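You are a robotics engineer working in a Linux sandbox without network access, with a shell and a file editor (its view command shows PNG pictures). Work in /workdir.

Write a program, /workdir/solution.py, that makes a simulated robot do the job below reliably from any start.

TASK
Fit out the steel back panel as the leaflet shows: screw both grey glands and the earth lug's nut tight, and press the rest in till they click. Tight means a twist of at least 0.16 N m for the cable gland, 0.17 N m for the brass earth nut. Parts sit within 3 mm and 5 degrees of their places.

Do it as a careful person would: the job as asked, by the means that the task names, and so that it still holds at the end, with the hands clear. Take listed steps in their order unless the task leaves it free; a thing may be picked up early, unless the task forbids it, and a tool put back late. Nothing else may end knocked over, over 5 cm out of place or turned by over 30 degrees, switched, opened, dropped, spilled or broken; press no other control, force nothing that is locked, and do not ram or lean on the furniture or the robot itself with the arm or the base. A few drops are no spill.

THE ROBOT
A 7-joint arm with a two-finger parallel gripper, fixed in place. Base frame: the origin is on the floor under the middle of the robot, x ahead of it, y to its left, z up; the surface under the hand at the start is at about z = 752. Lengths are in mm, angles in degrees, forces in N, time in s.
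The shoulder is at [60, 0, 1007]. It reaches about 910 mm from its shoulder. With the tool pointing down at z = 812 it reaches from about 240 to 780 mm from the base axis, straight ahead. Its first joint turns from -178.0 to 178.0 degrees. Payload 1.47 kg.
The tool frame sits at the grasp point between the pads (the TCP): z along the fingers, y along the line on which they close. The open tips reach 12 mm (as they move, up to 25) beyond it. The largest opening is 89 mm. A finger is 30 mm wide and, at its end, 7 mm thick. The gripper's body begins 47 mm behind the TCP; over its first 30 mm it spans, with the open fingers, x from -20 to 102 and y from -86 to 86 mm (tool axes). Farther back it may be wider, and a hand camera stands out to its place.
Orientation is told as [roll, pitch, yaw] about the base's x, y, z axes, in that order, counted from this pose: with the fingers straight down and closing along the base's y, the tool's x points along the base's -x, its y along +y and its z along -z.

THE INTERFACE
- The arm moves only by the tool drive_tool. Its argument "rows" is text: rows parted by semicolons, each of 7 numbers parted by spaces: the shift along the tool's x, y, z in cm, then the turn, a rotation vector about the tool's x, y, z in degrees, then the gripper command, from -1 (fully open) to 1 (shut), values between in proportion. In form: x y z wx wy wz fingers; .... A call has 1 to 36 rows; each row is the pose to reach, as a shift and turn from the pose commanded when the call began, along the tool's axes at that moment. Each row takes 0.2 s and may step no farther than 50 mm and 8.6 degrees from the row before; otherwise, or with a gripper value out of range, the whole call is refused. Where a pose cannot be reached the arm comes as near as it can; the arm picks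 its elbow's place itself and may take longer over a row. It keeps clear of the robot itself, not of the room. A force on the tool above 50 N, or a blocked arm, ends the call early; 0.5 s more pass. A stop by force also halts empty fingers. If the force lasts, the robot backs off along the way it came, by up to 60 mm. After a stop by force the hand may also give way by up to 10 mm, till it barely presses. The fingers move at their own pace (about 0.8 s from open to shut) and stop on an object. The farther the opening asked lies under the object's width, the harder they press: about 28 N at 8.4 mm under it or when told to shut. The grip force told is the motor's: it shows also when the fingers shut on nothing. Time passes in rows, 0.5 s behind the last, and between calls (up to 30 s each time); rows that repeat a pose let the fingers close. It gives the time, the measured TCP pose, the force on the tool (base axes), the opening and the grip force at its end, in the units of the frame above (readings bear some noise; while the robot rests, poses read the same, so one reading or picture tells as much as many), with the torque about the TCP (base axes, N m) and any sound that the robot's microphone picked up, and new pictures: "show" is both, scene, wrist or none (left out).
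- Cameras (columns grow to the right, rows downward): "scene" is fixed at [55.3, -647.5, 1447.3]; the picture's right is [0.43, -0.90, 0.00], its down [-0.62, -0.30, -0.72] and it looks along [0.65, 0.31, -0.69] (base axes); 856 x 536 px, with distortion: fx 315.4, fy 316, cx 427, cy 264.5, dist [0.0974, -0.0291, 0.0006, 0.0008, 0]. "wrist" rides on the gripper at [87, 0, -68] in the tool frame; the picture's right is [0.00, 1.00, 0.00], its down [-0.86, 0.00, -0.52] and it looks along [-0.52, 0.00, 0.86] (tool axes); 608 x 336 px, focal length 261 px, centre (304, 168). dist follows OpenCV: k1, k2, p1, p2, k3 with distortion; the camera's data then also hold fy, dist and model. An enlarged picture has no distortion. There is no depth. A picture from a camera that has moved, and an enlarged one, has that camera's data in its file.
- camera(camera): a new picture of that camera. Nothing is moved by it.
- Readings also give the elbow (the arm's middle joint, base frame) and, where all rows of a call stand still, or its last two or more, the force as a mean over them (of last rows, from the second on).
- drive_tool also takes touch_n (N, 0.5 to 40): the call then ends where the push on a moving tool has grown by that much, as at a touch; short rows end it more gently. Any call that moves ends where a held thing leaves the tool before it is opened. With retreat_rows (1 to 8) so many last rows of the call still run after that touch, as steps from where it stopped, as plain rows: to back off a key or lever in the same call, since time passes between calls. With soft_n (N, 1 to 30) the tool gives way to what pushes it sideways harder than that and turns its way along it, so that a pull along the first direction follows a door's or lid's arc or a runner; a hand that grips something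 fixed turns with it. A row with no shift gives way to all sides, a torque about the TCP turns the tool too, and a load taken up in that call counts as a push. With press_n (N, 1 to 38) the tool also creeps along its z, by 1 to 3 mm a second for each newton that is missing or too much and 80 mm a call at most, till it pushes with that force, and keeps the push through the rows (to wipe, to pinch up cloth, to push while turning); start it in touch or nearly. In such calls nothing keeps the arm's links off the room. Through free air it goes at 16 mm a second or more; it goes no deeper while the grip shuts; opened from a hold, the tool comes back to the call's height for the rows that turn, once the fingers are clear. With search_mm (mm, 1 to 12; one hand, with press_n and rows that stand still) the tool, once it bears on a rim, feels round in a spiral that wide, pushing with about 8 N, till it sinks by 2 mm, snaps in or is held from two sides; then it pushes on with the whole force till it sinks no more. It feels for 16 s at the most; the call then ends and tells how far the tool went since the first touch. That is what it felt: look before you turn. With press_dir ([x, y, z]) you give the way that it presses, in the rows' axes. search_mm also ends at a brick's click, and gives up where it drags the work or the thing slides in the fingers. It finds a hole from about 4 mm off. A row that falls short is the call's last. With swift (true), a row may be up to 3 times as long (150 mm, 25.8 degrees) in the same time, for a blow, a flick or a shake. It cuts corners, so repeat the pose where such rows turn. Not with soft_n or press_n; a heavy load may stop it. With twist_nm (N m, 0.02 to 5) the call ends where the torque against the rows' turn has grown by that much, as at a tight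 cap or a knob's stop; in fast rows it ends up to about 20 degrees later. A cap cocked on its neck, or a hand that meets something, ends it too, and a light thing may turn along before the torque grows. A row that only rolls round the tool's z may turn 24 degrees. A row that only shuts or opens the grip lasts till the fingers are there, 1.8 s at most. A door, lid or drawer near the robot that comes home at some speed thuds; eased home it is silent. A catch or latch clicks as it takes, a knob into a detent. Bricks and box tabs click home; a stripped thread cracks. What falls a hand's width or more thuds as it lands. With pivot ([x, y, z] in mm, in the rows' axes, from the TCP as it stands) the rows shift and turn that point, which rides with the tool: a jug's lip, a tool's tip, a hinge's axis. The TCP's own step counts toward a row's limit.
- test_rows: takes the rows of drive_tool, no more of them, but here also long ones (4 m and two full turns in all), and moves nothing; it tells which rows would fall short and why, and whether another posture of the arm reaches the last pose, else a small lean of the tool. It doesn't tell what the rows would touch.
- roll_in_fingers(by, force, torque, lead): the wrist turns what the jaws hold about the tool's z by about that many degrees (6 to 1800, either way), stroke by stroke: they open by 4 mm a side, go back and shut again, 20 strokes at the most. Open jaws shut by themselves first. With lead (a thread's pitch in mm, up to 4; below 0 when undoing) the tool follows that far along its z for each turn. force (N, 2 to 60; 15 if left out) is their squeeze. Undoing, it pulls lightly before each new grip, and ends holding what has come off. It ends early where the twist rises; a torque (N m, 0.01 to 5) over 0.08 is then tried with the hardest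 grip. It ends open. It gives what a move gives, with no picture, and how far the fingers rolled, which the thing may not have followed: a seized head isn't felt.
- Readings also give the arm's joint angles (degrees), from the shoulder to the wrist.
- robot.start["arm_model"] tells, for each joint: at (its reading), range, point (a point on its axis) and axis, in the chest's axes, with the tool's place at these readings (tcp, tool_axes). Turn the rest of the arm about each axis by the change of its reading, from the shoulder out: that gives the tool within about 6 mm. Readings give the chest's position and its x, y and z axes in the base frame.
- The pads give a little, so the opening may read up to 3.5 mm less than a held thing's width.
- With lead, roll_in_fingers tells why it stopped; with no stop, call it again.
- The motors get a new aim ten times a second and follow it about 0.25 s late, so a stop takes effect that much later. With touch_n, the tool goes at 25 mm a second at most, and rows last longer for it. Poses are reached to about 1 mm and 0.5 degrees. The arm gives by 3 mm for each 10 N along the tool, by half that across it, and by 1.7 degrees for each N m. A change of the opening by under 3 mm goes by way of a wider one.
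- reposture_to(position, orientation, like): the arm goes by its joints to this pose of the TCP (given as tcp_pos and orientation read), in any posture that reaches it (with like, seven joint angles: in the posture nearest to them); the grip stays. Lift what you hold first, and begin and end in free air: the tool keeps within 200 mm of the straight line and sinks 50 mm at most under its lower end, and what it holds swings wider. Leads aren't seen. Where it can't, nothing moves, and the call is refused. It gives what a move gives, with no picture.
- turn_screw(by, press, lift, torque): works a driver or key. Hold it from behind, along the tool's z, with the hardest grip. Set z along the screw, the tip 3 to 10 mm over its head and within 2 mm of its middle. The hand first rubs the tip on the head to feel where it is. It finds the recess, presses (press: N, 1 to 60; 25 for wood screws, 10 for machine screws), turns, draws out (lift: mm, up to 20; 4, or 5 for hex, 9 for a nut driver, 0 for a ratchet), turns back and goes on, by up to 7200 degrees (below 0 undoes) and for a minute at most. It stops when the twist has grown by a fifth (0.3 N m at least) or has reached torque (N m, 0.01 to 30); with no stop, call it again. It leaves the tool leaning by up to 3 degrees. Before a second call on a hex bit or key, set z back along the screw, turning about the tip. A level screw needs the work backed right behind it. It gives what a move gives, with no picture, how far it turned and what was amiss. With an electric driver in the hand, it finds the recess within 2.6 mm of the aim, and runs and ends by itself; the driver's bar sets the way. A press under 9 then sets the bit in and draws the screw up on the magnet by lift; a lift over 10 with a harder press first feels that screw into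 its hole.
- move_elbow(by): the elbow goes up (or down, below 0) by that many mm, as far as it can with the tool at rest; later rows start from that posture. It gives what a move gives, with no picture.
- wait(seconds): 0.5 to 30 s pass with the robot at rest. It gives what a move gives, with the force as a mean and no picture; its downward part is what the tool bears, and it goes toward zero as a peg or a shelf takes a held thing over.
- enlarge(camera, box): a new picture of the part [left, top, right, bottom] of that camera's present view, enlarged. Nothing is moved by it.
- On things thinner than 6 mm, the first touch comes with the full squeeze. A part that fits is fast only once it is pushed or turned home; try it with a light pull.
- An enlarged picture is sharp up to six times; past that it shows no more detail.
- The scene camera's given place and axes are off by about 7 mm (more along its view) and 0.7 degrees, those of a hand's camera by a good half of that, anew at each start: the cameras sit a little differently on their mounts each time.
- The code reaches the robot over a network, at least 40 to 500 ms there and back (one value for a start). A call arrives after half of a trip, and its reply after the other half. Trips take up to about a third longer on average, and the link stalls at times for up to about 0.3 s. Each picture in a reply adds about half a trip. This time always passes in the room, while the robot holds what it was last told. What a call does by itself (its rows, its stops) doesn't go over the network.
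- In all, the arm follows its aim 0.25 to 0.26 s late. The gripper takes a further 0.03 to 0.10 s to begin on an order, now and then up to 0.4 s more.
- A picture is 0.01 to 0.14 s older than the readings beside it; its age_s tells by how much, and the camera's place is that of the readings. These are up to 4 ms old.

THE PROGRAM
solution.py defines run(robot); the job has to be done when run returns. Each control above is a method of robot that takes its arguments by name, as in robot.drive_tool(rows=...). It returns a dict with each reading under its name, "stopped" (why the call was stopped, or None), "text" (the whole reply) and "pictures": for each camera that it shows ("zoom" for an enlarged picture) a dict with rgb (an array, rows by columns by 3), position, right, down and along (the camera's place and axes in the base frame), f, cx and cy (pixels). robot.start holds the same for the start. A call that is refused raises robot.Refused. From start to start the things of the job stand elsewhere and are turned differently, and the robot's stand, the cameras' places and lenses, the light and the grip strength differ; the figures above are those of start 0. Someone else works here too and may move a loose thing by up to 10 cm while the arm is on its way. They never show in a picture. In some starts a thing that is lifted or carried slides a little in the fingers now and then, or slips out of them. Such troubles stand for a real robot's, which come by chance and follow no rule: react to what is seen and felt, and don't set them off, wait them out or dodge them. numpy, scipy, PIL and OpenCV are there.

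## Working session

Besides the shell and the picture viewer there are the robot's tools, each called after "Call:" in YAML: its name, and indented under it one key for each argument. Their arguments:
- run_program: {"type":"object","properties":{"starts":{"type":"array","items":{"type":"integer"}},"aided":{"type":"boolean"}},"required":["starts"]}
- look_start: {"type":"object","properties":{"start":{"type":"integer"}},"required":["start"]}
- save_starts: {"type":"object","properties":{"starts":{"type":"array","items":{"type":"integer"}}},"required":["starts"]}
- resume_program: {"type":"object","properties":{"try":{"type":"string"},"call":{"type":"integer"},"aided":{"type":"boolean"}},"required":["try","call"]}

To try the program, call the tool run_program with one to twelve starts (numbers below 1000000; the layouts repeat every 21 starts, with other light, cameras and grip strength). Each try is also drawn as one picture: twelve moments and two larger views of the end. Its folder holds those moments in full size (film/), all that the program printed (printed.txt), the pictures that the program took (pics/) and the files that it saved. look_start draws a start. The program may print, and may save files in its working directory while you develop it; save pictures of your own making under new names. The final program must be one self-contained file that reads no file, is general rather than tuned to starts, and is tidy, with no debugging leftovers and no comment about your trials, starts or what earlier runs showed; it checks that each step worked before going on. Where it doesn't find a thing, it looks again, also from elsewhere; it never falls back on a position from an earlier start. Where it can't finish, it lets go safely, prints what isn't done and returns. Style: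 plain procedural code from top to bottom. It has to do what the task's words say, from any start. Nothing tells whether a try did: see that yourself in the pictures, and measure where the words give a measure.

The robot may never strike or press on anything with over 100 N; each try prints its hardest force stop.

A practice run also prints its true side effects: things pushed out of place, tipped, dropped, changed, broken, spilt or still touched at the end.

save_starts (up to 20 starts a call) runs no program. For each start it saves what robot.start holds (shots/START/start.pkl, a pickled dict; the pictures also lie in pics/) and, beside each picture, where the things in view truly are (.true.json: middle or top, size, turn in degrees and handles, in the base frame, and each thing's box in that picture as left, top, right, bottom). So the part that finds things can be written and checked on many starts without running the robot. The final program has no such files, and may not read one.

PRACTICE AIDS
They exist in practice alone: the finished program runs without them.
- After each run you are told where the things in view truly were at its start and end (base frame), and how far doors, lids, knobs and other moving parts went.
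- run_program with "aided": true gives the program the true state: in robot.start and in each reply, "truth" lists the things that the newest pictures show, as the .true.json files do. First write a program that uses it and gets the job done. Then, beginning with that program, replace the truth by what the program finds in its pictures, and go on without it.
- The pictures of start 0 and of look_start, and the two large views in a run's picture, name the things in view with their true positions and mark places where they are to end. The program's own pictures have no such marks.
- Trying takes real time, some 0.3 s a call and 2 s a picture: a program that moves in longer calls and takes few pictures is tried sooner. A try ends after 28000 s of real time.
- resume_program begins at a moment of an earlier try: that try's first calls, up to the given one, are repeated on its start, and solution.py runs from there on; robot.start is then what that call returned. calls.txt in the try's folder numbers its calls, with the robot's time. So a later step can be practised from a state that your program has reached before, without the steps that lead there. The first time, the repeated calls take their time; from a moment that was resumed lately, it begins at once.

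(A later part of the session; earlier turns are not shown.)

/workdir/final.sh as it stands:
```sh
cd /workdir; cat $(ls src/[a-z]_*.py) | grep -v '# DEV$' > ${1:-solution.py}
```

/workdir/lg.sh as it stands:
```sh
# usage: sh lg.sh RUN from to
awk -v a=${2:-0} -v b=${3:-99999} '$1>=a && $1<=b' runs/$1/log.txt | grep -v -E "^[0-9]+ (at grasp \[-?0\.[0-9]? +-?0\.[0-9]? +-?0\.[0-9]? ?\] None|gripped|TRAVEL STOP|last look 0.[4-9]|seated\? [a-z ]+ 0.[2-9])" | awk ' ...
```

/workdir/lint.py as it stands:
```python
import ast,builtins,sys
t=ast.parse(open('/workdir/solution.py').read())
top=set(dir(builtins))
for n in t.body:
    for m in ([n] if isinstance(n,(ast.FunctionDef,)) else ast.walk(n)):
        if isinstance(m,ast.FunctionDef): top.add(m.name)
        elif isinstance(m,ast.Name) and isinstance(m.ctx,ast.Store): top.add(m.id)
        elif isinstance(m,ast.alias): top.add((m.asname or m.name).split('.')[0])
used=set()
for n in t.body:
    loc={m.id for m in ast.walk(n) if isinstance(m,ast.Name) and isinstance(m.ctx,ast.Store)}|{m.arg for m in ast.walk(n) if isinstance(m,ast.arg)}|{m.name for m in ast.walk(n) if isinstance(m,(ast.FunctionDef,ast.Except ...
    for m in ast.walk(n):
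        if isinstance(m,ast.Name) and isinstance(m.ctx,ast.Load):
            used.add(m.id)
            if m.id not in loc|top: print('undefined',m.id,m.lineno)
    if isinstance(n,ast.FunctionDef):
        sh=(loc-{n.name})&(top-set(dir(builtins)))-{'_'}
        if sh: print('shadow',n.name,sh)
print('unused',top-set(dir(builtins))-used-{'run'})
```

Call:
run_program:
  starts: [20,22,23,26,27,28,29,30]

```text
start 20: the program ran to its end; ended at 2454 s after 1328 calls; force stops 0; side effects: none; picture: runs/028_start20/film.png
truly, at the start (base frame, mm): earth lug middle [639.0, 238.0, 767.0], turned -45.0 degrees; rubber buffer middle [-48.0, 593.0, 750.0], turned 18.0 degrees; rubber buffer middle [415.0, 546.0, 750.0], turned 159.0 degrees; rubber buffer middle [65.0, 750.0, 750.0], turned -88.0 degrees; rubber buffer middle [194.0, 768.0, 750.0], turned -58.0 degrees; stepped grommet middle [154.0, 394.0, 755.0], turned 84.0 degrees; stepped grommet middle [378.0, 604.0, 752.0], turned 86.0 degrees; stepped grommet middle [255.0, 272.0, 752.0], turned 85.0 degrees; cable clip middle [588.0, -19.0, 751.0], turned 62.0 degrees; cable clip middle [446.0, 135.0, 758.0], turned -66.0 degrees; cable clip middle [617.0, 361.0, 751.0], turned 19.0 degrees; vent grille middle [68.0, 431.0, 753.0], turned -116.0 degrees; green signal lamp middle [340.0, 157.0, 754.0], turned -38.0 degrees; red signal lamp middle [380.0, 123.0, 754.0], turned 56.0 degrees; cable gland middle [472.0, 506.0, 758.0], turned 175.0 degrees; cable gland middle [782.0, 324.0, 758.0], turned 140.0 degrees
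truly, at the end (base frame, mm): earth lug middle [272.0, 471.0, 774.0], turned -45.0 degrees; rubber buffer middle [194.0, 431.0, 773.0], turned -13.0 degrees; rubber buffer middle [311.0, 549.0, 773.0], turned 146.0 degrees; rubber buffer middle [431.0, 194.0, 773.0], turned 59.0 degrees; rubber buffer middle [549.0, 311.0, 773.0], turned -96.0 degrees; stepped grommet middle [246.0, 409.0, 776.0], turned -110.0 degrees; stepped grommet middle [281.0, 373.0, 776.0], turned 123.0 degrees; stepped grommet middle [317.0, 338.0, 776.0], turned 96.0 degrees; cable clip middle [424.0, 318.0, 774.0], turned -45.0 degrees; cable clip middle [385.0, 357.0, 774.0], turned -45.0 degrees; cable clip middle [463.0, 279.0, 774.0], turned 135.0 degrees; vent grille middle [359.0, 457.0, 772.0], turned -45.0 degrees; green signal lamp middle [443.0, 387.0, 775.0], turned -37.0 degrees; red signal lamp middle [482.0, 348.0, 775.0], turned -79.0 degrees; cable gland middle [361.0, 293.0, 780.0], turned 136.0 degrees; cable gland middle [407.0, 248.0, 780.0], turned 45.0 degrees
The panel is fitted out.

start 22: the program ran to its end; ended at 1838 s after 947 calls; force stops 0; side effects: none; picture: runs/028_start22/film.png
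truly, at the start (base frame, mm): earth lug middle [709.0, 168.0, 767.0], turned -45.0 degrees; rubber buffer middle [157.0, 329.0, 750.0], turned 75.0 degrees; rubber buffer middle [136.0, 594.0, 750.0], turned 133.0 degrees; rubber buffer middle [377.0, 686.0, 750.0], turned -172.0 degrees; rubber buffer middle [190.0, 425.0, 758.0], turned 16.0 degrees; stepped grommet middle [494.0, 479.0, 752.0], turned 108.0 degrees; stepped grommet middle [431.0, 528.0, 752.0], turned 25.0 degrees; stepped grommet middle [225.0, 322.0, 752.0], turned 71.0 degrees; cable clip middle [818.0, 35.0, 751.0], turned 169.0 degrees; cable clip middle [782.0, 229.0, 751.0], turned 120.0 degrees; cable clip middle [605.0, -84.0, 751.0], turned 173.0 degrees; vent grille middle [265.0, 598.0, 757.0], turned -45.0 degrees; green signal lamp middle [545.0, -42.0, 754.0], turned -144.0 degrees; red signal lamp middle [677.0, -120.0, 754.0], turned -177.0 degrees; cable gland middle [481.0, 23.0, 758.0], turned 21.0 degrees; cable gland middle [354.0, 141.0, 758.0], turned -135.0 degrees
truly, at the end (base frame, mm): earth lug middle [342.0, 400.0, 774.0], turned -45.0 degrees; rubber buffer middle [382.0, 478.0, 773.0], turned 41.0 degrees; rubber buffer middle [619.0, 241.0, 773.0], turned 43.0 degrees; rubber buffer middle [502.0, 123.0, 773.0], turned 137.0 degrees; rubber buffer middle [264.0, 361.0, 773.0], turned 3.0 degrees; stepped grommet middle [387.0, 267.0, 776.0], turned 46.0 degrees; stepped grommet middle [352.0, 303.0, 776.0], turned 3.0 degrees; stepped grommet middle [317.0, 338.0, 776.0], turned 125.0 degrees; cable clip middle [495.0, 248.0, 774.0], turned 135.0 degrees; cable clip middle [534.0, 209.0, 774.0], turned -45.0 degrees; cable clip middle [456.0, 287.0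, 774.0], turned 135.0 degrees; vent grille middle [429.0, 387.0, 772.0], turned -45.0 degrees; green signal lamp middle [514.0, 316.0, 775.0], turned -110.0 degrees; red signal lamp middle [553.0, 277.0, 775.0], turned -139.0 degrees; cable gland middle [432.0, 223.0, 780.0], turned 44.0 degrees; cable gland middle [477.0, 178.0, 780.0], turned -135.0 degrees
The panel is fitted out.

start 23: the program ran to its end; ended at 1742 s after 761 calls; force stops 0; side effects: none; picture: runs/028_start23/film.png
truly, at the start (base frame, mm): earth lug middle [620.0, -283.0, 767.0], turned -90.0 degrees; rubber buffer middle [334.0, 244.0, 750.0], turned 73.0 degrees; rubber buffer middle [413.0, 223.0, 757.0], turned 124.0 degrees; rubber buffer middle [704.0, 245.0, 750.0], turned 80.0 degrees; rubber buffer middle [600.0, 458.0, 750.0], turned 37.0 degrees; stepped grommet middle [352.0, 172.0, 752.0], turned 97.0 degrees; stepped grommet middle [696.0, 16.0, 752.0], turned -110.0 degrees; stepped grommet middle [370.0, 305.0, 752.0], turned 141.0 degrees; cable clip middle [379.0, -451.0, 751.0], turned 96.0 degrees; cable clip middle [359.0, -356.0, 751.0], turned 127.0 degrees; cable clip middle [367.0, -66.0, 751.0], turned 157.0 degrees; vent grille middle [610.0, 335.0, 757.0], turned -90.0 degrees; green signal lamp middle [656.0, -170.0, 754.0], turned -42.0 degrees; red signal lamp middle [703.0, -408.0, 754.0], turned -126.0 degrees; cable gland middle [717.0, -345.0, 758.0], turned 119.0 degrees; cable gland middle [347.0, -193.0, 758.0], turned 65.0 degrees
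truly, at the end (base frame, mm): earth lug middle [525.0, 141.0, 774.0], turned -90.0 degrees; rubber buffer middle [442.0, -168.0, 773.0], turned 5.0 degrees; rubber buffer middle [608.0, 168.0, 773.0], turned 34.0 degrees; rubber buffer middle [442.0, 168.0, 773.0], turned 86.0 degrees; rubber buffer middle [608.0, -168.0, 773.0], turned -9.0 degrees; stepped grommet middle [463.0, 115.0, 776.0], turned 123.0 degrees; stepped grommet middle [463.0, 65.0, 776.0], turned 74.0 degrees; stepped grommet middle [463.0, 15.0, 776.0], turned 140.0 degrees; cable clip middle [525.0, -75.0, 774.0], turned 90.0 degrees; cable clip middle [525.0, -20.0, 774.0], turned 90.0 degrees; cable clip middle [525.0, -130.0, 774.0], turned 90.0 degrees; vent grille middle [577.0, 70.0, 772.0], turned -90.0 degrees; green signal lamp middle [587.0, -40.0, 775.0], turned -47.0 degrees; red signal lamp middle [587.0, -95.0, 775.0], turned 21.0 degrees; cable gland middle [463.0, -112.0, 780.0], turned 60.0 degrees; cable gland middle [463.0, -48.0, 780.0], turned 120.0 degrees
The panel is fitted out.

start 26: the program ran to its end; ended at 1493 s after 771 calls; force stops 0; side effects: none; picture: runs/028_start26/film.png
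truly, at the start (base frame, mm): earth lug middle [344.0, -462.0, 767.0], turned -135.0 degrees; rubber buffer middle [518.0, 27.0, 750.0], turned 136.0 degrees; rubber buffer middle [748.0, 218.0, 750.0], turned -63.0 degrees; rubber buffer middle [388.0, -59.0, 750.0], turned 26.0 degrees; rubber buffer middle [804.0, 63.0, 750.0], turned 58.0 degrees; stepped grommet middle [543.0, 129.0, 752.0], turned 52.0 degrees; stepped grommet middle [597.0, 172.0, 752.0], turned -112.0 degrees; stepped grommet middle [697.0, 196.0, 752.0], turned 158.0 degrees; cable clip middle [205.0, -231.0, 751.0], turned -3.0 degrees; cable clip middle [187.0, -522.0, 751.0], turned -98.0 degrees; cable clip middle [391.0, -522.0, 751.0], turned -124.0 degrees; vent grille middle [774.0, -18.0, 757.0], turned -135.0 degrees; green signal lamp middle [209.0, -600.0, 754.0], turned 35.0 degrees; red signal lamp middle [359.0, -566.0, 754.0], turned -54.0 degrees; cable gland middle [576.0, -316.0, 758.0], turned -134.0 degrees; cable gland middle [33.0, -389.0, 758.0], turned 26.0 degrees
truly, at the end (base frame, mm): earth lug middle [577.0, -94.0, 774.0], turned -135.0 degrees; rubber buffer middle [537.0, -17.0, 773.0], turned -13.0 degrees; rubber buffer middle [655.0, -134.0, 773.0], turned -144.0 degrees; rubber buffer middle [300.0, -255.0, 773.0], turned -4.0 degrees; rubber buffer middle [417.0, -372.0, 773.0], turned -32.0 degrees; stepped grommet middle [515.0, -69.0, 776.0], turned 49.0 degrees; stepped grommet middle [444.0, -140.0, 776.0], turned -138.0 degrees; stepped grommet middle [479.0, -105.0, 776.0], turned 138.0 degrees; cable clip middle [424.0, -247.0, 774.0], turned -135.0 degrees; cable clip middle [463.0, -209.0, 774.0], turned 45.0 degrees; cable clip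 middle [385.0, -286.0, 774.0], turned -135.0 degrees; vent grille middle [564.0, -182.0, 772.0], turned -135.0 degrees; green signal lamp middle [493.0, -266.0, 775.0], turned 77.0 degrees; red signal lamp middle [454.0, -305.0, 775.0], turned -147.0 degrees; cable gland middle [400.0, -184.0, 780.0], turned 135.0 degrees; cable gland middle [354.0, -230.0, 780.0], turned 75.0 degrees
The panel is fitted out.

start 27: the program ran to its end; ended at 1913 s after 1050 calls; force stops 0; side effects: none; picture: runs/028_start27/film.png
truly, at the start (base frame, mm): earth lug middle [570.0, -133.0, 767.0], turned -90.0 degrees; rubber buffer middle [503.0, 560.0, 751.0], turned 166.0 degrees; rubber buffer middle [385.0, 567.0, 750.0], turned 70.0 degrees; rubber buffer middle [297.0, 377.0, 750.0], turned 63.0 degrees; rubber buffer middle [610.0, 404.0, 751.0], turned 98.0 degrees; stepped grommet middle [287.0, 172.0, 752.0], turned -157.0 degrees; stepped grommet middle [329.0, 102.0, 752.0], turned 29.0 degrees; stepped grommet middle [617.0, 250.0, 752.0], turned -93.0 degrees; cable clip middle [297.0, -249.0, 751.0], turned 157.0 degrees; cable clip middle [639.0, -90.0, 751.0], turned -37.0 degrees; cable clip middle [680.0, -199.0, 751.0], turned -14.0 degrees; vent grille middle [738.0, 523.0, 748.0], turned 173.0 degrees; green signal lamp middle [554.0, -264.0, 754.0], turned 52.0 degrees; red signal lamp middle [629.0, 107.0, 754.0], turned 160.0 degrees; cable gland middle [733.0, -133.0, 758.0], turned 0.0 degrees; cable gland middle [330.0, -18.0, 758.0], turned -73.0 degrees
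truly, at the end (base frame, mm): earth lug middle [475.0, 290.0, 774.0], turned -90.0 degrees; rubber buffer middle [558.0, -18.0, 773.0], turned 76.0 degrees; rubber buffer middle [558.0, 318.0, 773.0], turned 13.0 degrees; rubber buffer middle [392.0, -18.0, 773.0], turned 11.0 degrees; rubber buffer middle [392.0, 318.0, 773.0], turned 133.0 degrees; stepped grommet middle [413.0, 165.0, 776.0], turned -172.0 degrees; stepped grommet middle [413.0, 265.0, 776.0], turned 95.0 degrees; stepped grommet middle [413.0, 215.0, 776.0], turned -35.0 degrees; cable clip middle [475.0, 130.0, 774.0], turned -90.0 degrees; cable clip middle [475.0, 20.0, 774.0], turned 90.0 degrees; cable clip middle [475.0, 75.0, 774.0], turned -90.0 degrees; vent grille middle [527.0, 220.0, 772.0], turned 90.0 degrees; green signal lamp middle [537.0, 110.0, 775.0], turned 154.0 degrees; red signal lamp middle [537.0, 55.0, 775.0], turned 106.0 degrees; cable gland middle [413.0, 38.0, 780.0], turned -179.0 degrees; cable gland middle [413.0, 102.0, 780.0], turned -60.0 degrees
The panel is fitted out.

start 28: the program ran to its end; ended at 1563 s after 803 calls; force stops 0; side effects: none; picture: runs/028_start28/film.png
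truly, at the start (base frame, mm): earth lug middle [571.0, -136.0, 767.0], turned -98.0 degrees; rubber buffer middle [296.0, 562.0, 750.0], turned -169.0 degrees; rubber buffer middle [661.0, 416.0, 750.0], turned 94.0 degrees; rubber buffer middle [383.0, 407.0, 758.0], turned 52.0 degrees; rubber buffer middle [379.0, 599.0, 750.0], turned -49.0 degrees; stepped grommet middle [298.0, 199.0, 752.0], turned -72.0 degrees; stepped grommet middle [309.0, 261.0, 752.0], turned 70.0 degrees; stepped grommet middle [574.0, 615.0, 752.0], turned -29.0 degrees; cable clip middle [626.0, 131.0, 751.0], turned 76.0 degrees; cable clip middle [444.0, -164.0, 760.0], turned 1.0 degrees; cable clip middle [297.0, -44.0, 751.0], turned 15.0 degrees; vent grille middle [301.0, 481.0, 748.0], turned -3.0 degrees; green signal lamp middle [521.0, -335.0, 754.0], turned 134.0 degrees; red signal lamp middle [332.0, 151.0, 754.0], turned 91.0 degrees; cable gland middle [310.0, -92.0, 758.0], turned 20.0 degrees; cable gland middle [327.0, 40.0, 758.0], turned -123.0 degrees
truly, at the end (base frame, mm): earth lug middle [475.0, 291.0, 774.0], turned -90.0 degrees; rubber buffer middle [558.0, -18.0, 773.0], turned 130.0 degrees; rubber buffer middle [558.0, 318.0, 773.0], turned 33.0 degrees; rubber buffer middle [392.0, 318.0, 773.0], turned 39.0 degrees; rubber buffer middle [392.0, -18.0, 773.0], turned -113.0 degrees; stepped grommet middle [413.0, 215.0, 776.0], turned -106.0 degrees; stepped grommet middle [413.0, 265.0, 776.0], turned 80.0 degrees; stepped grommet middle [413.0, 165.0, 776.0], turned -54.0 degrees; cable clip middle [475.0, 20.0, 774.0], turned 90.0 degrees; cable clip middle [475.0, 130.0, 774.0], turned 90.0 degrees; cable clip middle [475.0, 75.0, 774.0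], turned 90.0 degrees; vent grille middle [527.0, 220.0, 772.0], turned 90.0 degrees; green signal lamp middle [537.0, 110.0, 775.0], turned -177.0 degrees; red signal lamp middle [537.0, 55.0, 775.0], turned 62.0 degrees; cable gland middle [413.0, 38.0, 780.0], turned 60.0 degrees; cable gland middle [413.0, 102.0, 780.0], turned -120.0 degrees
The panel is fitted out.

start 29: the program ran to its end; ended at 2126 s after 1105 calls; force stops 0; side effects: none; picture: runs/028_start29/film.png
truly, at the start (base frame, mm): earth lug middle [344.0, -533.0, 767.0], turned -135.0 degrees; rubber buffer middle [465.0, -39.0, 750.0], turned 23.0 degrees; rubber buffer middle [626.0, 74.0, 751.0], turned -111.0 degrees; rubber buffer middle [517.0, 36.0, 750.0], turned 176.0 degrees; rubber buffer middle [725.0, 75.0, 750.0], turned -58.0 degrees; stepped grommet middle [552.0, 78.0, 752.0], turned 124.0 degrees; stepped grommet middle [875.0, 20.0, 752.0], turned -96.0 degrees; stepped grommet middle [786.0, -62.0, 757.0], turned -171.0 degrees; cable clip middle [274.0, -245.0, 751.0], turned -11.0 degrees; cable clip middle [57.0, -506.0, 751.0], turned 43.0 degrees; cable clip middle [139.0, -358.0, 751.0], turned 130.0 degrees; vent grille middle [723.0, -230.0, 751.0], turned -147.0 degrees; green signal lamp middle [294.0, -392.0, 759.0], turned -59.0 degrees; red signal lamp middle [327.0, -181.0, 754.0], turned -180.0 degrees; cable gland middle [275.0, -517.0, 766.0], turned 143.0 degrees; cable gland middle [437.0, -648.0, 758.0], turned -73.0 degrees
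truly, at the end (base frame, mm): earth lug middle [576.0, -165.0, 774.0], turned -137.0 degrees; rubber buffer middle [300.0, -325.0, 773.0], turned -36.0 degrees; rubber buffer middle [655.0, -205.0, 773.0], turned -101.0 degrees; rubber buffer middle [417.0, -443.0, 773.0], turned 130.0 degrees; rubber buffer middle [537.0, -88.0, 773.0], turned -116.0 degrees; stepped grommet middle [515.0, -140.0, 776.0], turned 106.0 degrees; stepped grommet middle [444.0, -211.0, 776.0], turned -122.0 degrees; stepped grommet middle [479.0, -175.0, 776.0], turned 163.0 degrees; cable clip middle [424.0, -318.0, 774.0], turned 45.0 degrees; cable clip middle [463.0, -279.0, 774.0], turned -135.0 degrees; cable clip middle [385.0, -357.0, 774.0], turned 45.0 degrees; vent grille middle [564.0, -252.0, 772.0], turned -135.0 degrees; green signal lamp middle [493.0, -337.0, 775.0], turned 25.0 degrees; red signal lamp middle [454.0, -376.0, 775.0], turned 176.0 degrees; cable gland middle [400.0, -255.0, 780.0], turned -165.0 degrees; cable gland middle [354.0, -301.0, 780.0], turned -104.0 degrees
The panel is fitted out.

start 30: the program ran to its end; ended at 2571 s after 1409 calls; force stops 0; side effects: none; picture: runs/028_start30/film.png
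truly, at the start (base frame, mm): earth lug middle [670.0, -83.0, 767.0], turned -90.0 degrees; rubber buffer middle [709.0, 427.0, 751.0], turned 17.0 degrees; rubber buffer middle [659.0, 526.0, 753.0], turned 139.0 degrees; rubber buffer middle [735.0, 264.0, 751.0], turned -59.0 degrees; rubber buffer middle [435.0, 350.0, 750.0], turned -74.0 degrees; stepped grommet middle [424.0, 570.0, 752.0], turned 9.0 degrees; stepped grommet middle [449.0, 642.0, 752.0], turned -171.0 degrees; stepped grommet middle [436.0, 248.0, 752.0], turned -94.0 degrees; cable clip middle [720.0, -32.0, 751.0], turned -175.0 degrees; cable clip middle [484.0, -21.0, 751.0], turned 0.0 degrees; cable clip middle [439.0, -53.0, 752.0], turned 130.0 degrees; vent grille middle [798.0, 445.0, 748.0], turned -133.0 degrees; green signal lamp middle [382.0, -124.0, 754.0], turned -72.0 degrees; red signal lamp middle [395.0, -189.0, 754.0], turned 26.0 degrees; cable gland middle [407.0, 142.0, 758.0], turned 23.0 degrees; cable gland middle [401.0, 75.0, 758.0], turned 142.0 degrees
truly, at the end (base frame, mm): earth lug middle [575.0, 341.0, 774.0], turned -90.0 degrees; rubber buffer middle [492.0, 368.0, 773.0], turned -47.0 degrees; rubber buffer middle [658.0, 32.0, 773.0], turned 123.0 degrees; rubber buffer middle [658.0, 368.0, 773.0], turned -101.0 degrees; rubber buffer middle [492.0, 32.0, 773.0], turned -87.0 degrees; stepped grommet middle [513.0, 315.0, 776.0], turned 41.0 degrees; stepped grommet middle [513.0, 215.0, 776.0], turned 153.0 degrees; stepped grommet middle [513.0, 265.0, 776.0], turned -55.0 degrees; cable clip middle [575.0, 125.0, 774.0], turned 90.0 degrees; cable clip middle [575.0, 180.0, 774.0], turned -90.0 degrees; cable clip middle [575.0, 70.0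, 774.0], turned -90.0 degrees; vent grille middle [627.0, 270.0, 772.0], turned -90.0 degrees; green signal lamp middle [637.0, 160.0, 775.0], turned -41.0 degrees; red signal lamp middle [637.0, 105.0, 775.0], turned 68.0 degrees; cable gland middle [513.0, 88.0, 780.0], turned -1.0 degrees; cable gland middle [513.0, 152.0, 780.0], turned 119.0 degrees
The panel is fitted out.
```

```bash
cd /workdir; cat an.sh; sh an.sh runs/028_start* 2>&1 | cut -c1-220 | head -120
```

```text
# anomalies of runs: sh an.sh RUN...
for r in "$@"; do echo "== $r"; grep -E "NOT DONE|LOST|NO WAY|REFUSED|PUT HERE|grasp [a-z ]* None|dragged|TRAVEL|no views|eased|recentre|swung|LUG|press (22|34|14 6)|^[0-9]+ (heard|SURVEY|put)" runs/$r/log.txt | sed -e "s/SURVEY.*/SURVEY/" -e "s/ put .*/ put/" -e "s/REFUSED.*/REFUSED/" -e "s/ others.*//" -e "s/the tool went since the first touch: /went/" -e 's/  */ /g' | cut -c1-110 | tr '\n' '|'; echo; done
== runs/028_start20
grep: runs/runs/028_start20/log.txt: No such file or directory

== runs/028_start22
grep: runs/runs/028_start22/log.txt: No such file or directory

== runs/028_start23
grep: runs/runs/028_start23/log.txt: No such file or directory

== runs/028_start26
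grep: runs/runs/028_start26/log.txt: No such file or directory

== runs/028_start27
grep: runs/runs/028_start27/log.txt: No such file or directory

== runs/028_start28
grep: runs/runs/028_start28/log.txt: No such file or directory

== runs/028_start29
grep: runs/runs/028_start29/log.txt: No such file or directory

== runs/028_start30
grep: runs/runs/028_start30/log.txt: No such file or directory
```

View /workdir/runs/028_start20/film.png

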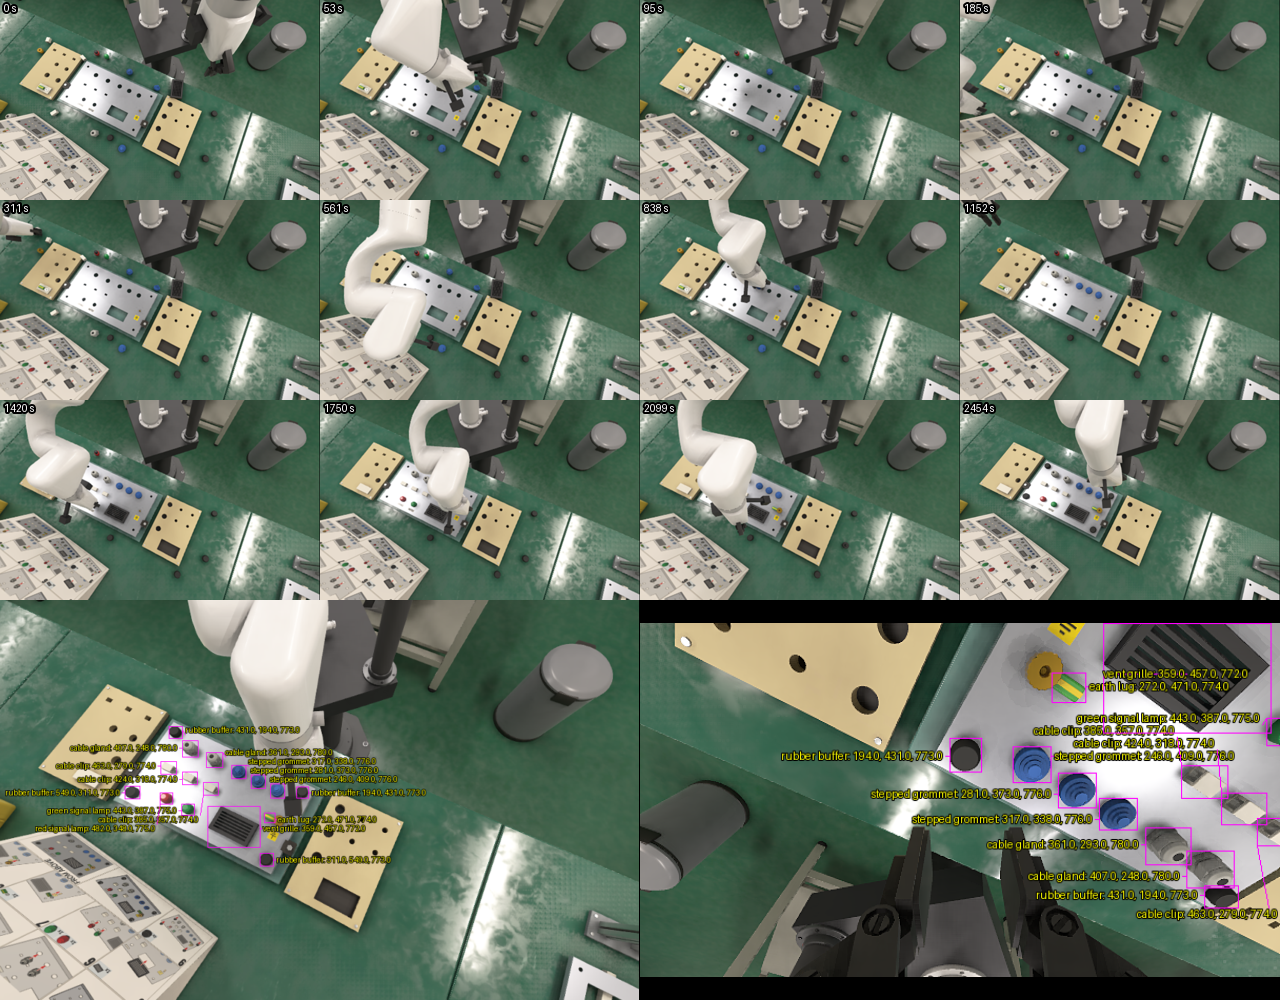

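```bash
cd /workdir && sh an.sh $(cd runs; ls -d 028_start*) 2>&1 | cut -c1-1500; for r in runs/028_start*; do echo $r; grep " roll " $r/log.txt | cut -c1-230 | sed 's/stopped: the twist at the wrist rose to the torque asked for/TWIST/' ; done
```

```text
== 028_start20
95 SURVEY|115 --- grasp gland None|155 dragged 55 0 [-27. -65. 0.] [ 2.4 0.8 -36.4] [1.4, 0.2, 5.1] []|252 SURVEY|311 put|367 put|638 SURVEY|939 put|985 TRAVEL STOP [-115. -62. 102.] the held thing left the tool; the commanded pose is now the measured one|985 LOST 0.1 [-115. -62. 102.] the held thing left the tool; the commanded pose is now the measured one|1029 SURVEY|1314 put|1474 put|1525 put|1695 LUG 0.5 [0.63 0.54] []|1937 LUG 0.3 [0.43 0.47] []|2015 TRAVEL STOP [-480. 50. 90.] the held thing left the tool; the commanded pose is now the measured one|2015 LOST 0.2 [-480. 50. 90.] the held thing left the tool; the commanded pose is now the measured one|2057 SURVEY|2148 put|2303 put|2350 put|2454 heard ['snap'] cpu 285|
== 028_start22
100 SURVEY|348 eased [-0.7, 2.1, 3.7] []|410 recentre [0.5 1.4 1.2]|637 put|675 put|780 SURVEY|1016 LOST 0.0 [-335. 85. 75.] stopped in row 6: the held thing left the tool; the commanded pose is now the me|1062 SURVEY|1316 LUG -0.5 [0.57 0.63] []|1372 put|1598 LUG -0.4 [0.38 0.26] []|1742 put|1838 heard ['snap'] cpu 187|
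== 028_start23
117 SURVEY|228 put|1104 put|1265 LUG -0.0 [0.59 0.58] []|1497 LUG 0.2 [0.38 0.33] []|1681 press 22 0 [-8.2, 3.8, 20.7] ['heard: snap']|1742 heard ['snap'] cpu 140|
== 028_start26
89 SURVEY|212 recentre [-0.7 -0.4 1.6]|610 put|994 LUG -0.0 [0.65 0.69] []|1173 recentre [-1. -0.2 2. ]|1229 LUG 0.3 [0.4 0.5] []|1278 put|1493 heard ['snap'] cpu 136|
== 028_start27
90 SURVEY|157 put|390 put|731 SURVEY|780 put|922 REFUSED|935 put|1099 put|1351 LUG -0.3 [0.63 0.54] []|1576 LUG 0.0 [0.38 0.26] []|1654 REFUSED|1669 put|1765 press 22 0 [-10.9, -6.3, 21.9] ['heard: snap']|1860 put|1914 heard ['snap'] cpu 226|
== 028_start28
87 SURVEY|170 put|356 put|560 put|666 press 22 0 [-8.7, -5.6, 22.3] ['heard: snap']|774 put|1100 LUG -0.3 [0.61 0.54] []|1325 LUG 0.3 [0.49 0.3 ] []|1563 heard ['snap'] cpu 164|
== 028_start29
61 REFUSED|100 SURVEY|158 put|270 recentre [1. 1.1 1.5]|544 put|610 press 22 0 [-7.9, 3.2, 21.2] ['heard: snap']|675 put|739 press 22 0 [-9.9, 2.8, 21.9] ['heard: snap']|1000 put|1354 put|1444 LUG -2.2 [0.69 0.62] []|1522 REFUSED|1558 SURVEY|1615 put|1677 recentre [ 1.8 1.2 -1.4]|1860 LUG -1.0 [0.55 0.29] []|2126 heard ['snap'] cpu 199|
== 028_start30
92 SURVEY|410 SURVEY|634 TRAVEL STOP [-15. -62. 77.] the held thing left the tool; the commanded pose is now the measured one|634 LOST 0.0 [-15. -62. 77.] the held thing left the tool; the commanded pose is now the measured one|674 SURVEY|730 put|876 put|995 put|1041 put|1143 put|1241 put|1374 put|1629 LUG -0.8 [0.63 0.51] []|1671 TRAVEL STOP [377. 14. 78.] the held thing left the tool; the commanded pose is now the measured one|1671 LOST 0.0 [377. 14. 78.] the held thing left the tool; the commanded pose is now the measured one|1711 SURVEY|1767 put|1818 put|2040 LUG -0.3 [0.33 0.48] []|2148 put|2244 put|2299 put|2331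 REFUSED|2344 put|2456 press 22 0 [-9.9, -1.7, 22.6] ['heard: snap']|2515 put|2570 heard ['snap'] cpu 343|
runs/028_start20
502 roll [112.  -62.3  69. ] ['fingers rolled: 1041.0', 'strokes: 8', 'TWIST']
513 roll [112.  -62.2  69. ] ['fingers rolled: 1.0', 'strokes: 2', 'TWIST']
755 roll [ 47.8 -63.   67.4] ['fingers rolled: 1060.0', 'strokes: 7']
777 roll [ 47.6 -62.9  67.5] ['fingers rolled: 31.0', 'strokes: 2', 'TWIST']
788 roll [ 47.4 -62.5  67.6] ['fingers rolled: 0.0', 'strokes: 2', 'TWIST']
1822 roll [-155.1   -1.7   71.2] ['fingers rolled: 1080.0', 'strokes: 7']
1882 roll [-155.8   -0.8   68.4] ['fingers rolled: 900.0', 'strokes: 6']
1914 roll [-155.3   -1.3   68.1] ['fingers rolled: 183.0', 'strokes: 4', 'TWIST']
1925 roll [-155.3   -0.9   68.1] ['fingers rolled: 1.0', 'strokes: 2', 'TWIST']
runs/028_start22
223 roll [111.5 -60.7  66.7] ['fingers rolled: 1071.0', 'strokes: 8', 'TWIST']
234 roll [111.4 -60.7  66.7] ['fingers rolled: 0.0', 'strokes: 2', 'TWIST']
410 roll [ 47.4 -60.7  67.2] ['fingers rolled: 1070.0', 'strokes: 7']
434 roll [ 47.3 -62.2  66.1] ['fingers rolled: 2.0', 'strokes: 2', 'TWIST']
445 roll [ 47.2 -61.7  66.1] ['fingers rolled: 1.0', 'strokes: 2', 'TWIST']
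1485 roll [-1.556e+02 -1.000e-01  7.160e+01] ['fingers rolled: 1100.0', 'strokes: 7']
1545 roll [-1.553e+02  1.000e-01  6.850e+01] ['fingers rolled: 900.0', 'strokes: 6']
1578 roll [-155.3    0.3   68.4] ['fingers rolled: 184.0', 'strokes: 4', 'TWIST']
1586 roll [-155.5    0.4   68.4] ['fingers rolled: 80.0', 'strokes: 2']
runs/028_start23
363 roll [112.2 -63.1  65.5] ['fingers rolled: 1070.0', 'strokes: 7']
383 roll [112.2 -62.9  65.4] ['fingers rolled: 1.0', 'strokes: 2', 'TWIST']
395 roll [112.4 -62.1  65.3] ['fingers rolled: 1.0', 'strokes: 2', 'TWIST']
534 roll [ 48.3 -63.3  65.9] ['fingers rolled: 1060.0', 'strokes: 7']
555 roll [ 48.4 -63.   65.9] ['fingers rolled: 10.0', 'strokes: 2', 'TWIST']
567 roll [ 48.1 -62.6  65.8] ['fingers rolled: 1.0', 'strokes: 2', 'TWIST']
1384 roll [-154.5   -0.7   70.7] ['fingers rolled: 1090.0', 'strokes: 7']
1453 roll [-154.8   -0.2   67.2] ['fingers rolled: 1080.0', 'strokes: 7']
1472 roll [-154.7   -0.3   67.3] ['fingers rolled: 2.0', 'strokes: 2', 'TWIST']
1484 roll [-154.8   -0.7   67.2] ['fingers rolled: 1.0', 'strokes: 2', 'TWIST']
runs/028_start26
212 roll [112.8 -62.2  67.6] ['fingers rolled: 1040.0', 'strokes: 7']
240 roll [112.7 -61.7  65.5] ['fingers rolled: 21.0', 'strokes: 2', 'TWIST']
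251 roll [112.7 -61.6  65.5] ['fingers rolled: 1.0', 'strokes: 2', 'TWIST']
403 roll [ 49.1 -61.9  65.1] ['fingers rolled: 1030.0', 'strokes: 7']
425 roll [ 48.6 -61.7  64.7] ['fingers rolled: 31.0', 'strokes: 2', 'TWIST']
436 roll [ 48.1 -61.8  64.6] ['fingers rolled: 1.0', 'strokes: 2', 'TWIST']
1114 roll [-154.    -0.9   71.7] ['fingers rolled: 1090.0', 'strokes: 7']
1173 roll [-154.2   -0.6   70.6] ['fingers rolled: 900.0', 'strokes: 6']
1207 roll [-154.3    0.4   68.3] ['fingers rolled: 174.0', 'strokes: 4', 'TWIST']
1218 roll [-154.3    0.4   68.2] ['fingers rolled: 2.0', 'strokes: 2', 'TWIST']
runs/028_start27
268 roll [112.1 -62.7  66. ] ['fingers rolled: 1050.0', 'strokes: 7']
288 roll [112.  -62.6  65.9] ['fingers rolled: 11.0', 'strokes: 2', 'TWIST']
300 roll [112.  -62.2  65.9] ['fingers rolled: 0.0', 'strokes: 2', 'TWIST']
501 roll [ 48.3 -62.9  66.6] ['fingers rolled: 1040.0', 'strokes: 7']
522 roll [ 48.2 -62.7  66.3] ['fingers rolled: 21.0', 'strokes: 2', 'TWIST']
534 roll [ 48.1 -62.4  66.3] ['fingers rolled: 0.0', 'strokes: 2', 'TWIST']
1462 roll [-155.5   -1.    71.1] ['fingers rolled: 1090.0', 'strokes: 7']
1530 roll [-154.7    0.3   68.7] ['fingers rolled: 1080.0', 'strokes: 7']
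1550 roll [-154.7    0.5   68.9] ['fingers rolled: 1.0', 'strokes: 2', 'TWIST']
1566 roll [-1.543e+02 -1.000e-01  6.860e+01] ['fingers rolled: 80.0', 'strokes: 2']
runs/028_start28
279 roll [111.3 -61.5  65.5] ['fingers rolled: 1050.0', 'strokes: 7']
300 roll [111.4 -61.2  65.9] ['fingers rolled: 11.0', 'strokes: 2', 'TWIST']
311 roll [111.5 -61.   66. ] ['fingers rolled: 1.0', 'strokes: 2', 'TWIST']
467 roll [ 47.1 -62.   66.4] ['fingers rolled: 1040.0', 'strokes: 7']
488 roll [ 46.4 -61.7  65.6] ['fingers rolled: 31.0', 'strokes: 2', 'TWIST']
500 roll [ 46.8 -61.7  65.7] ['fingers rolled: 0.0', 'strokes: 2', 'TWIST']
1210 roll [-155.5    0.4   70.8] ['fingers rolled: 1090.0', 'strokes: 7']
1286 roll [-155.8    0.6   68. ] ['fingers rolled: 1031.0', 'strokes: 8', 'TWIST']
1314 roll [-155.8    0.5   68.1] ['fingers rolled: 54.0', 'strokes: 4', 'TWIST']
runs/028_start29
270 roll [110.5 -62.1  67.4] ['fingers rolled: 1050.0', 'strokes: 7']
296 roll [110.5 -62.5  65.4] ['fingers rolled: 11.0', 'strokes: 2', 'TWIST']
308 roll [110.5 -62.1  65.4] ['fingers rolled: 0.0', 'strokes: 2', 'TWIST']
447 roll [ 47.  -63.   66.2] ['fingers rolled: 1050.0', 'strokes: 7']
468 roll [ 46.8 -62.4  66. ] ['fingers rolled: 21.0', 'strokes: 2', 'TWIST']
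479 roll [ 46.7 -62.5  66.1] ['fingers rolled: 1.0', 'strokes: 2', 'TWIST']
1744 roll [-156.3   -0.9   71.1] ['fingers rolled: 1090.0', 'strokes: 7']
1820 roll [-156.    -0.8   68.3] ['fingers rolled: 1031.0', 'strokes: 8', 'TWIST']
1848 roll [-155.9   -1.    68.1] ['fingers rolled: 58.0', 'strokes: 4', 'TWIST']
runs/028_start30
244 roll [111.5 -62.5  67. ] ['fingers rolled: 1050.0', 'strokes: 7']
265 roll [111.2 -62.3  66.8] ['fingers rolled: 21.0', 'strokes: 2', 'TWIST']
276 roll [111.1 -61.8  67. ] ['fingers rolled: 1.0', 'strokes: 2', 'TWIST']
584 roll [ 47.4 -62.1  66.9] ['fingers rolled: 1031.0', 'strokes: 8', 'TWIST']
595 roll [ 47.  -61.9  66.9] ['fingers rolled: 1.0', 'strokes: 2', 'TWIST']
1931 roll [-155.7   -0.6   71.5] ['fingers rolled: 1070.0', 'strokes: 7']
1999 roll [-155.7   -0.6   68.3] ['fingers rolled: 1080.0', 'strokes: 7']
2019 roll [-155.3   -1.    68.2] ['fingers rolled: 11.0', 'strokes: 2', 'TWIST']
2029 roll [-155.5   -1.2   68.1] ['fingers rolled: 2.0', 'strokes: 2', 'TWIST']
```

```bash
cd /workdir && sh final.sh && python3 lint.py; grep -n "dev_\|DEV\|pickle\|open(" solution.py; awk 'length>120' solution.py | wc -l; wc solution.py; grep -n -i "start [0-9]\|run [0-9]\|trial\|earlier run" solution.py; python3 -c "import solution; print('imports ok')"; python3 -m pyflakes solution.py 2>&1 | head; rm -rf __pycache__; md5sum solution.py
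```

```text
shadow on_bench {'u'}
shadow draw_ground {'u'}
shadow map_places {'u'}
shadow pattern_shift {'u'}
shadow hole_pixels {'u'}
shadow locate_panel {'u'}
shadow overview {'u'}
shadow white_balance {'u'}
shadow find_front_edge {'u'}
shadow inspect {'u'}
shadow lug_turn {'u'}
shadow list_jobs {'u'}
unused set()
0
 1723 11424 83345 solution.py
imports ok
python3.13: No module named pyflakes
f83db93002da629015c4a99583d00868  solution.py
```

```bash
cd /workdir && sh lg.sh 028_start20 90 480 170 2>&1 | head -60
```

```text
95 furniture [ 56 234] -7 0.94 [468 240] 3 0.69
95 SURVEY black:1.46/56@-254,-182 black:1.34/44@-332,84 blue:1.10/29@-12,-152 blue:1.09/30@-160,168 blue:1.06/28@-170,-136 white:0.99/25@324,254 black:0.96/23@-484,50 bla
115 inspect white 0.99 -> gland 0.74 [323.5 257.1 18.5] t0 3 no truth
115 --- grasp gland None
155 dragged 55 0 [-27. -65. 0.] [ 2.4 0.8 -36.4] [1.4, 0.2, 5.1] []
191 inspect white 0.74 -> gland -0.02 [312.3 209.6 16.4] t79 5 no truth
252 SURVEY black:1.47/57@-252,-186 black:1.34/44@-328,84 blue:1.10/30@-12,-152 blue:1.09/30@-160,168 white:1.06/28@322,226 blue:1.06/28@-170,-136 black:0.96/23@-484,50 bl
270 inspect white 1.06 -> gland 0.69 [322.4 227. 13.3] t93 3 no truth
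270 --- grasp gland direct False lean 60 tool 30 x 4 open 40 rest 92
292 at grasp [ 0.2 -0.2 0.2] None
304 hold 0.60 [-1. -0.2 0.3] 2.4 no truth
311 put [ 515. -159. 16.] [-0.6 0.4 -1.1] [0.6, -0.1, 1.5] True
328 inspect white 0.69 -> gland 0.57 [ 509.2 -141.3 13.4] t93 3 no truth
328 --- grasp gland direct False lean 60 tool 30 x -4 open 40 rest 0
350 at grasp [ 0.3 -0.3 -0.1] None
362 hold 0.67 [-0.3 0.3 0.6] 1.5 no truth
367 put [ 510. -142. 0.] [ 0.9 -0.4 1.4] [1.0, -0.1, -0.2] True
384 inspect white 0.57 -> gland 0.62 [ 511.1 -141. 18.6] t0 3 no truth
384 --- grasp gland direct True lean 0 tool 0 x -0 open 42 rest 0
406 at grasp [-0.5 -1.5 -0.4] None
414 hold 0.58 [0.1 0.4 0.1] 0.7 no truth
423 lowered [-0.5 0. 4.5] 7.8 [0.0, 0.4, 0.0]
```

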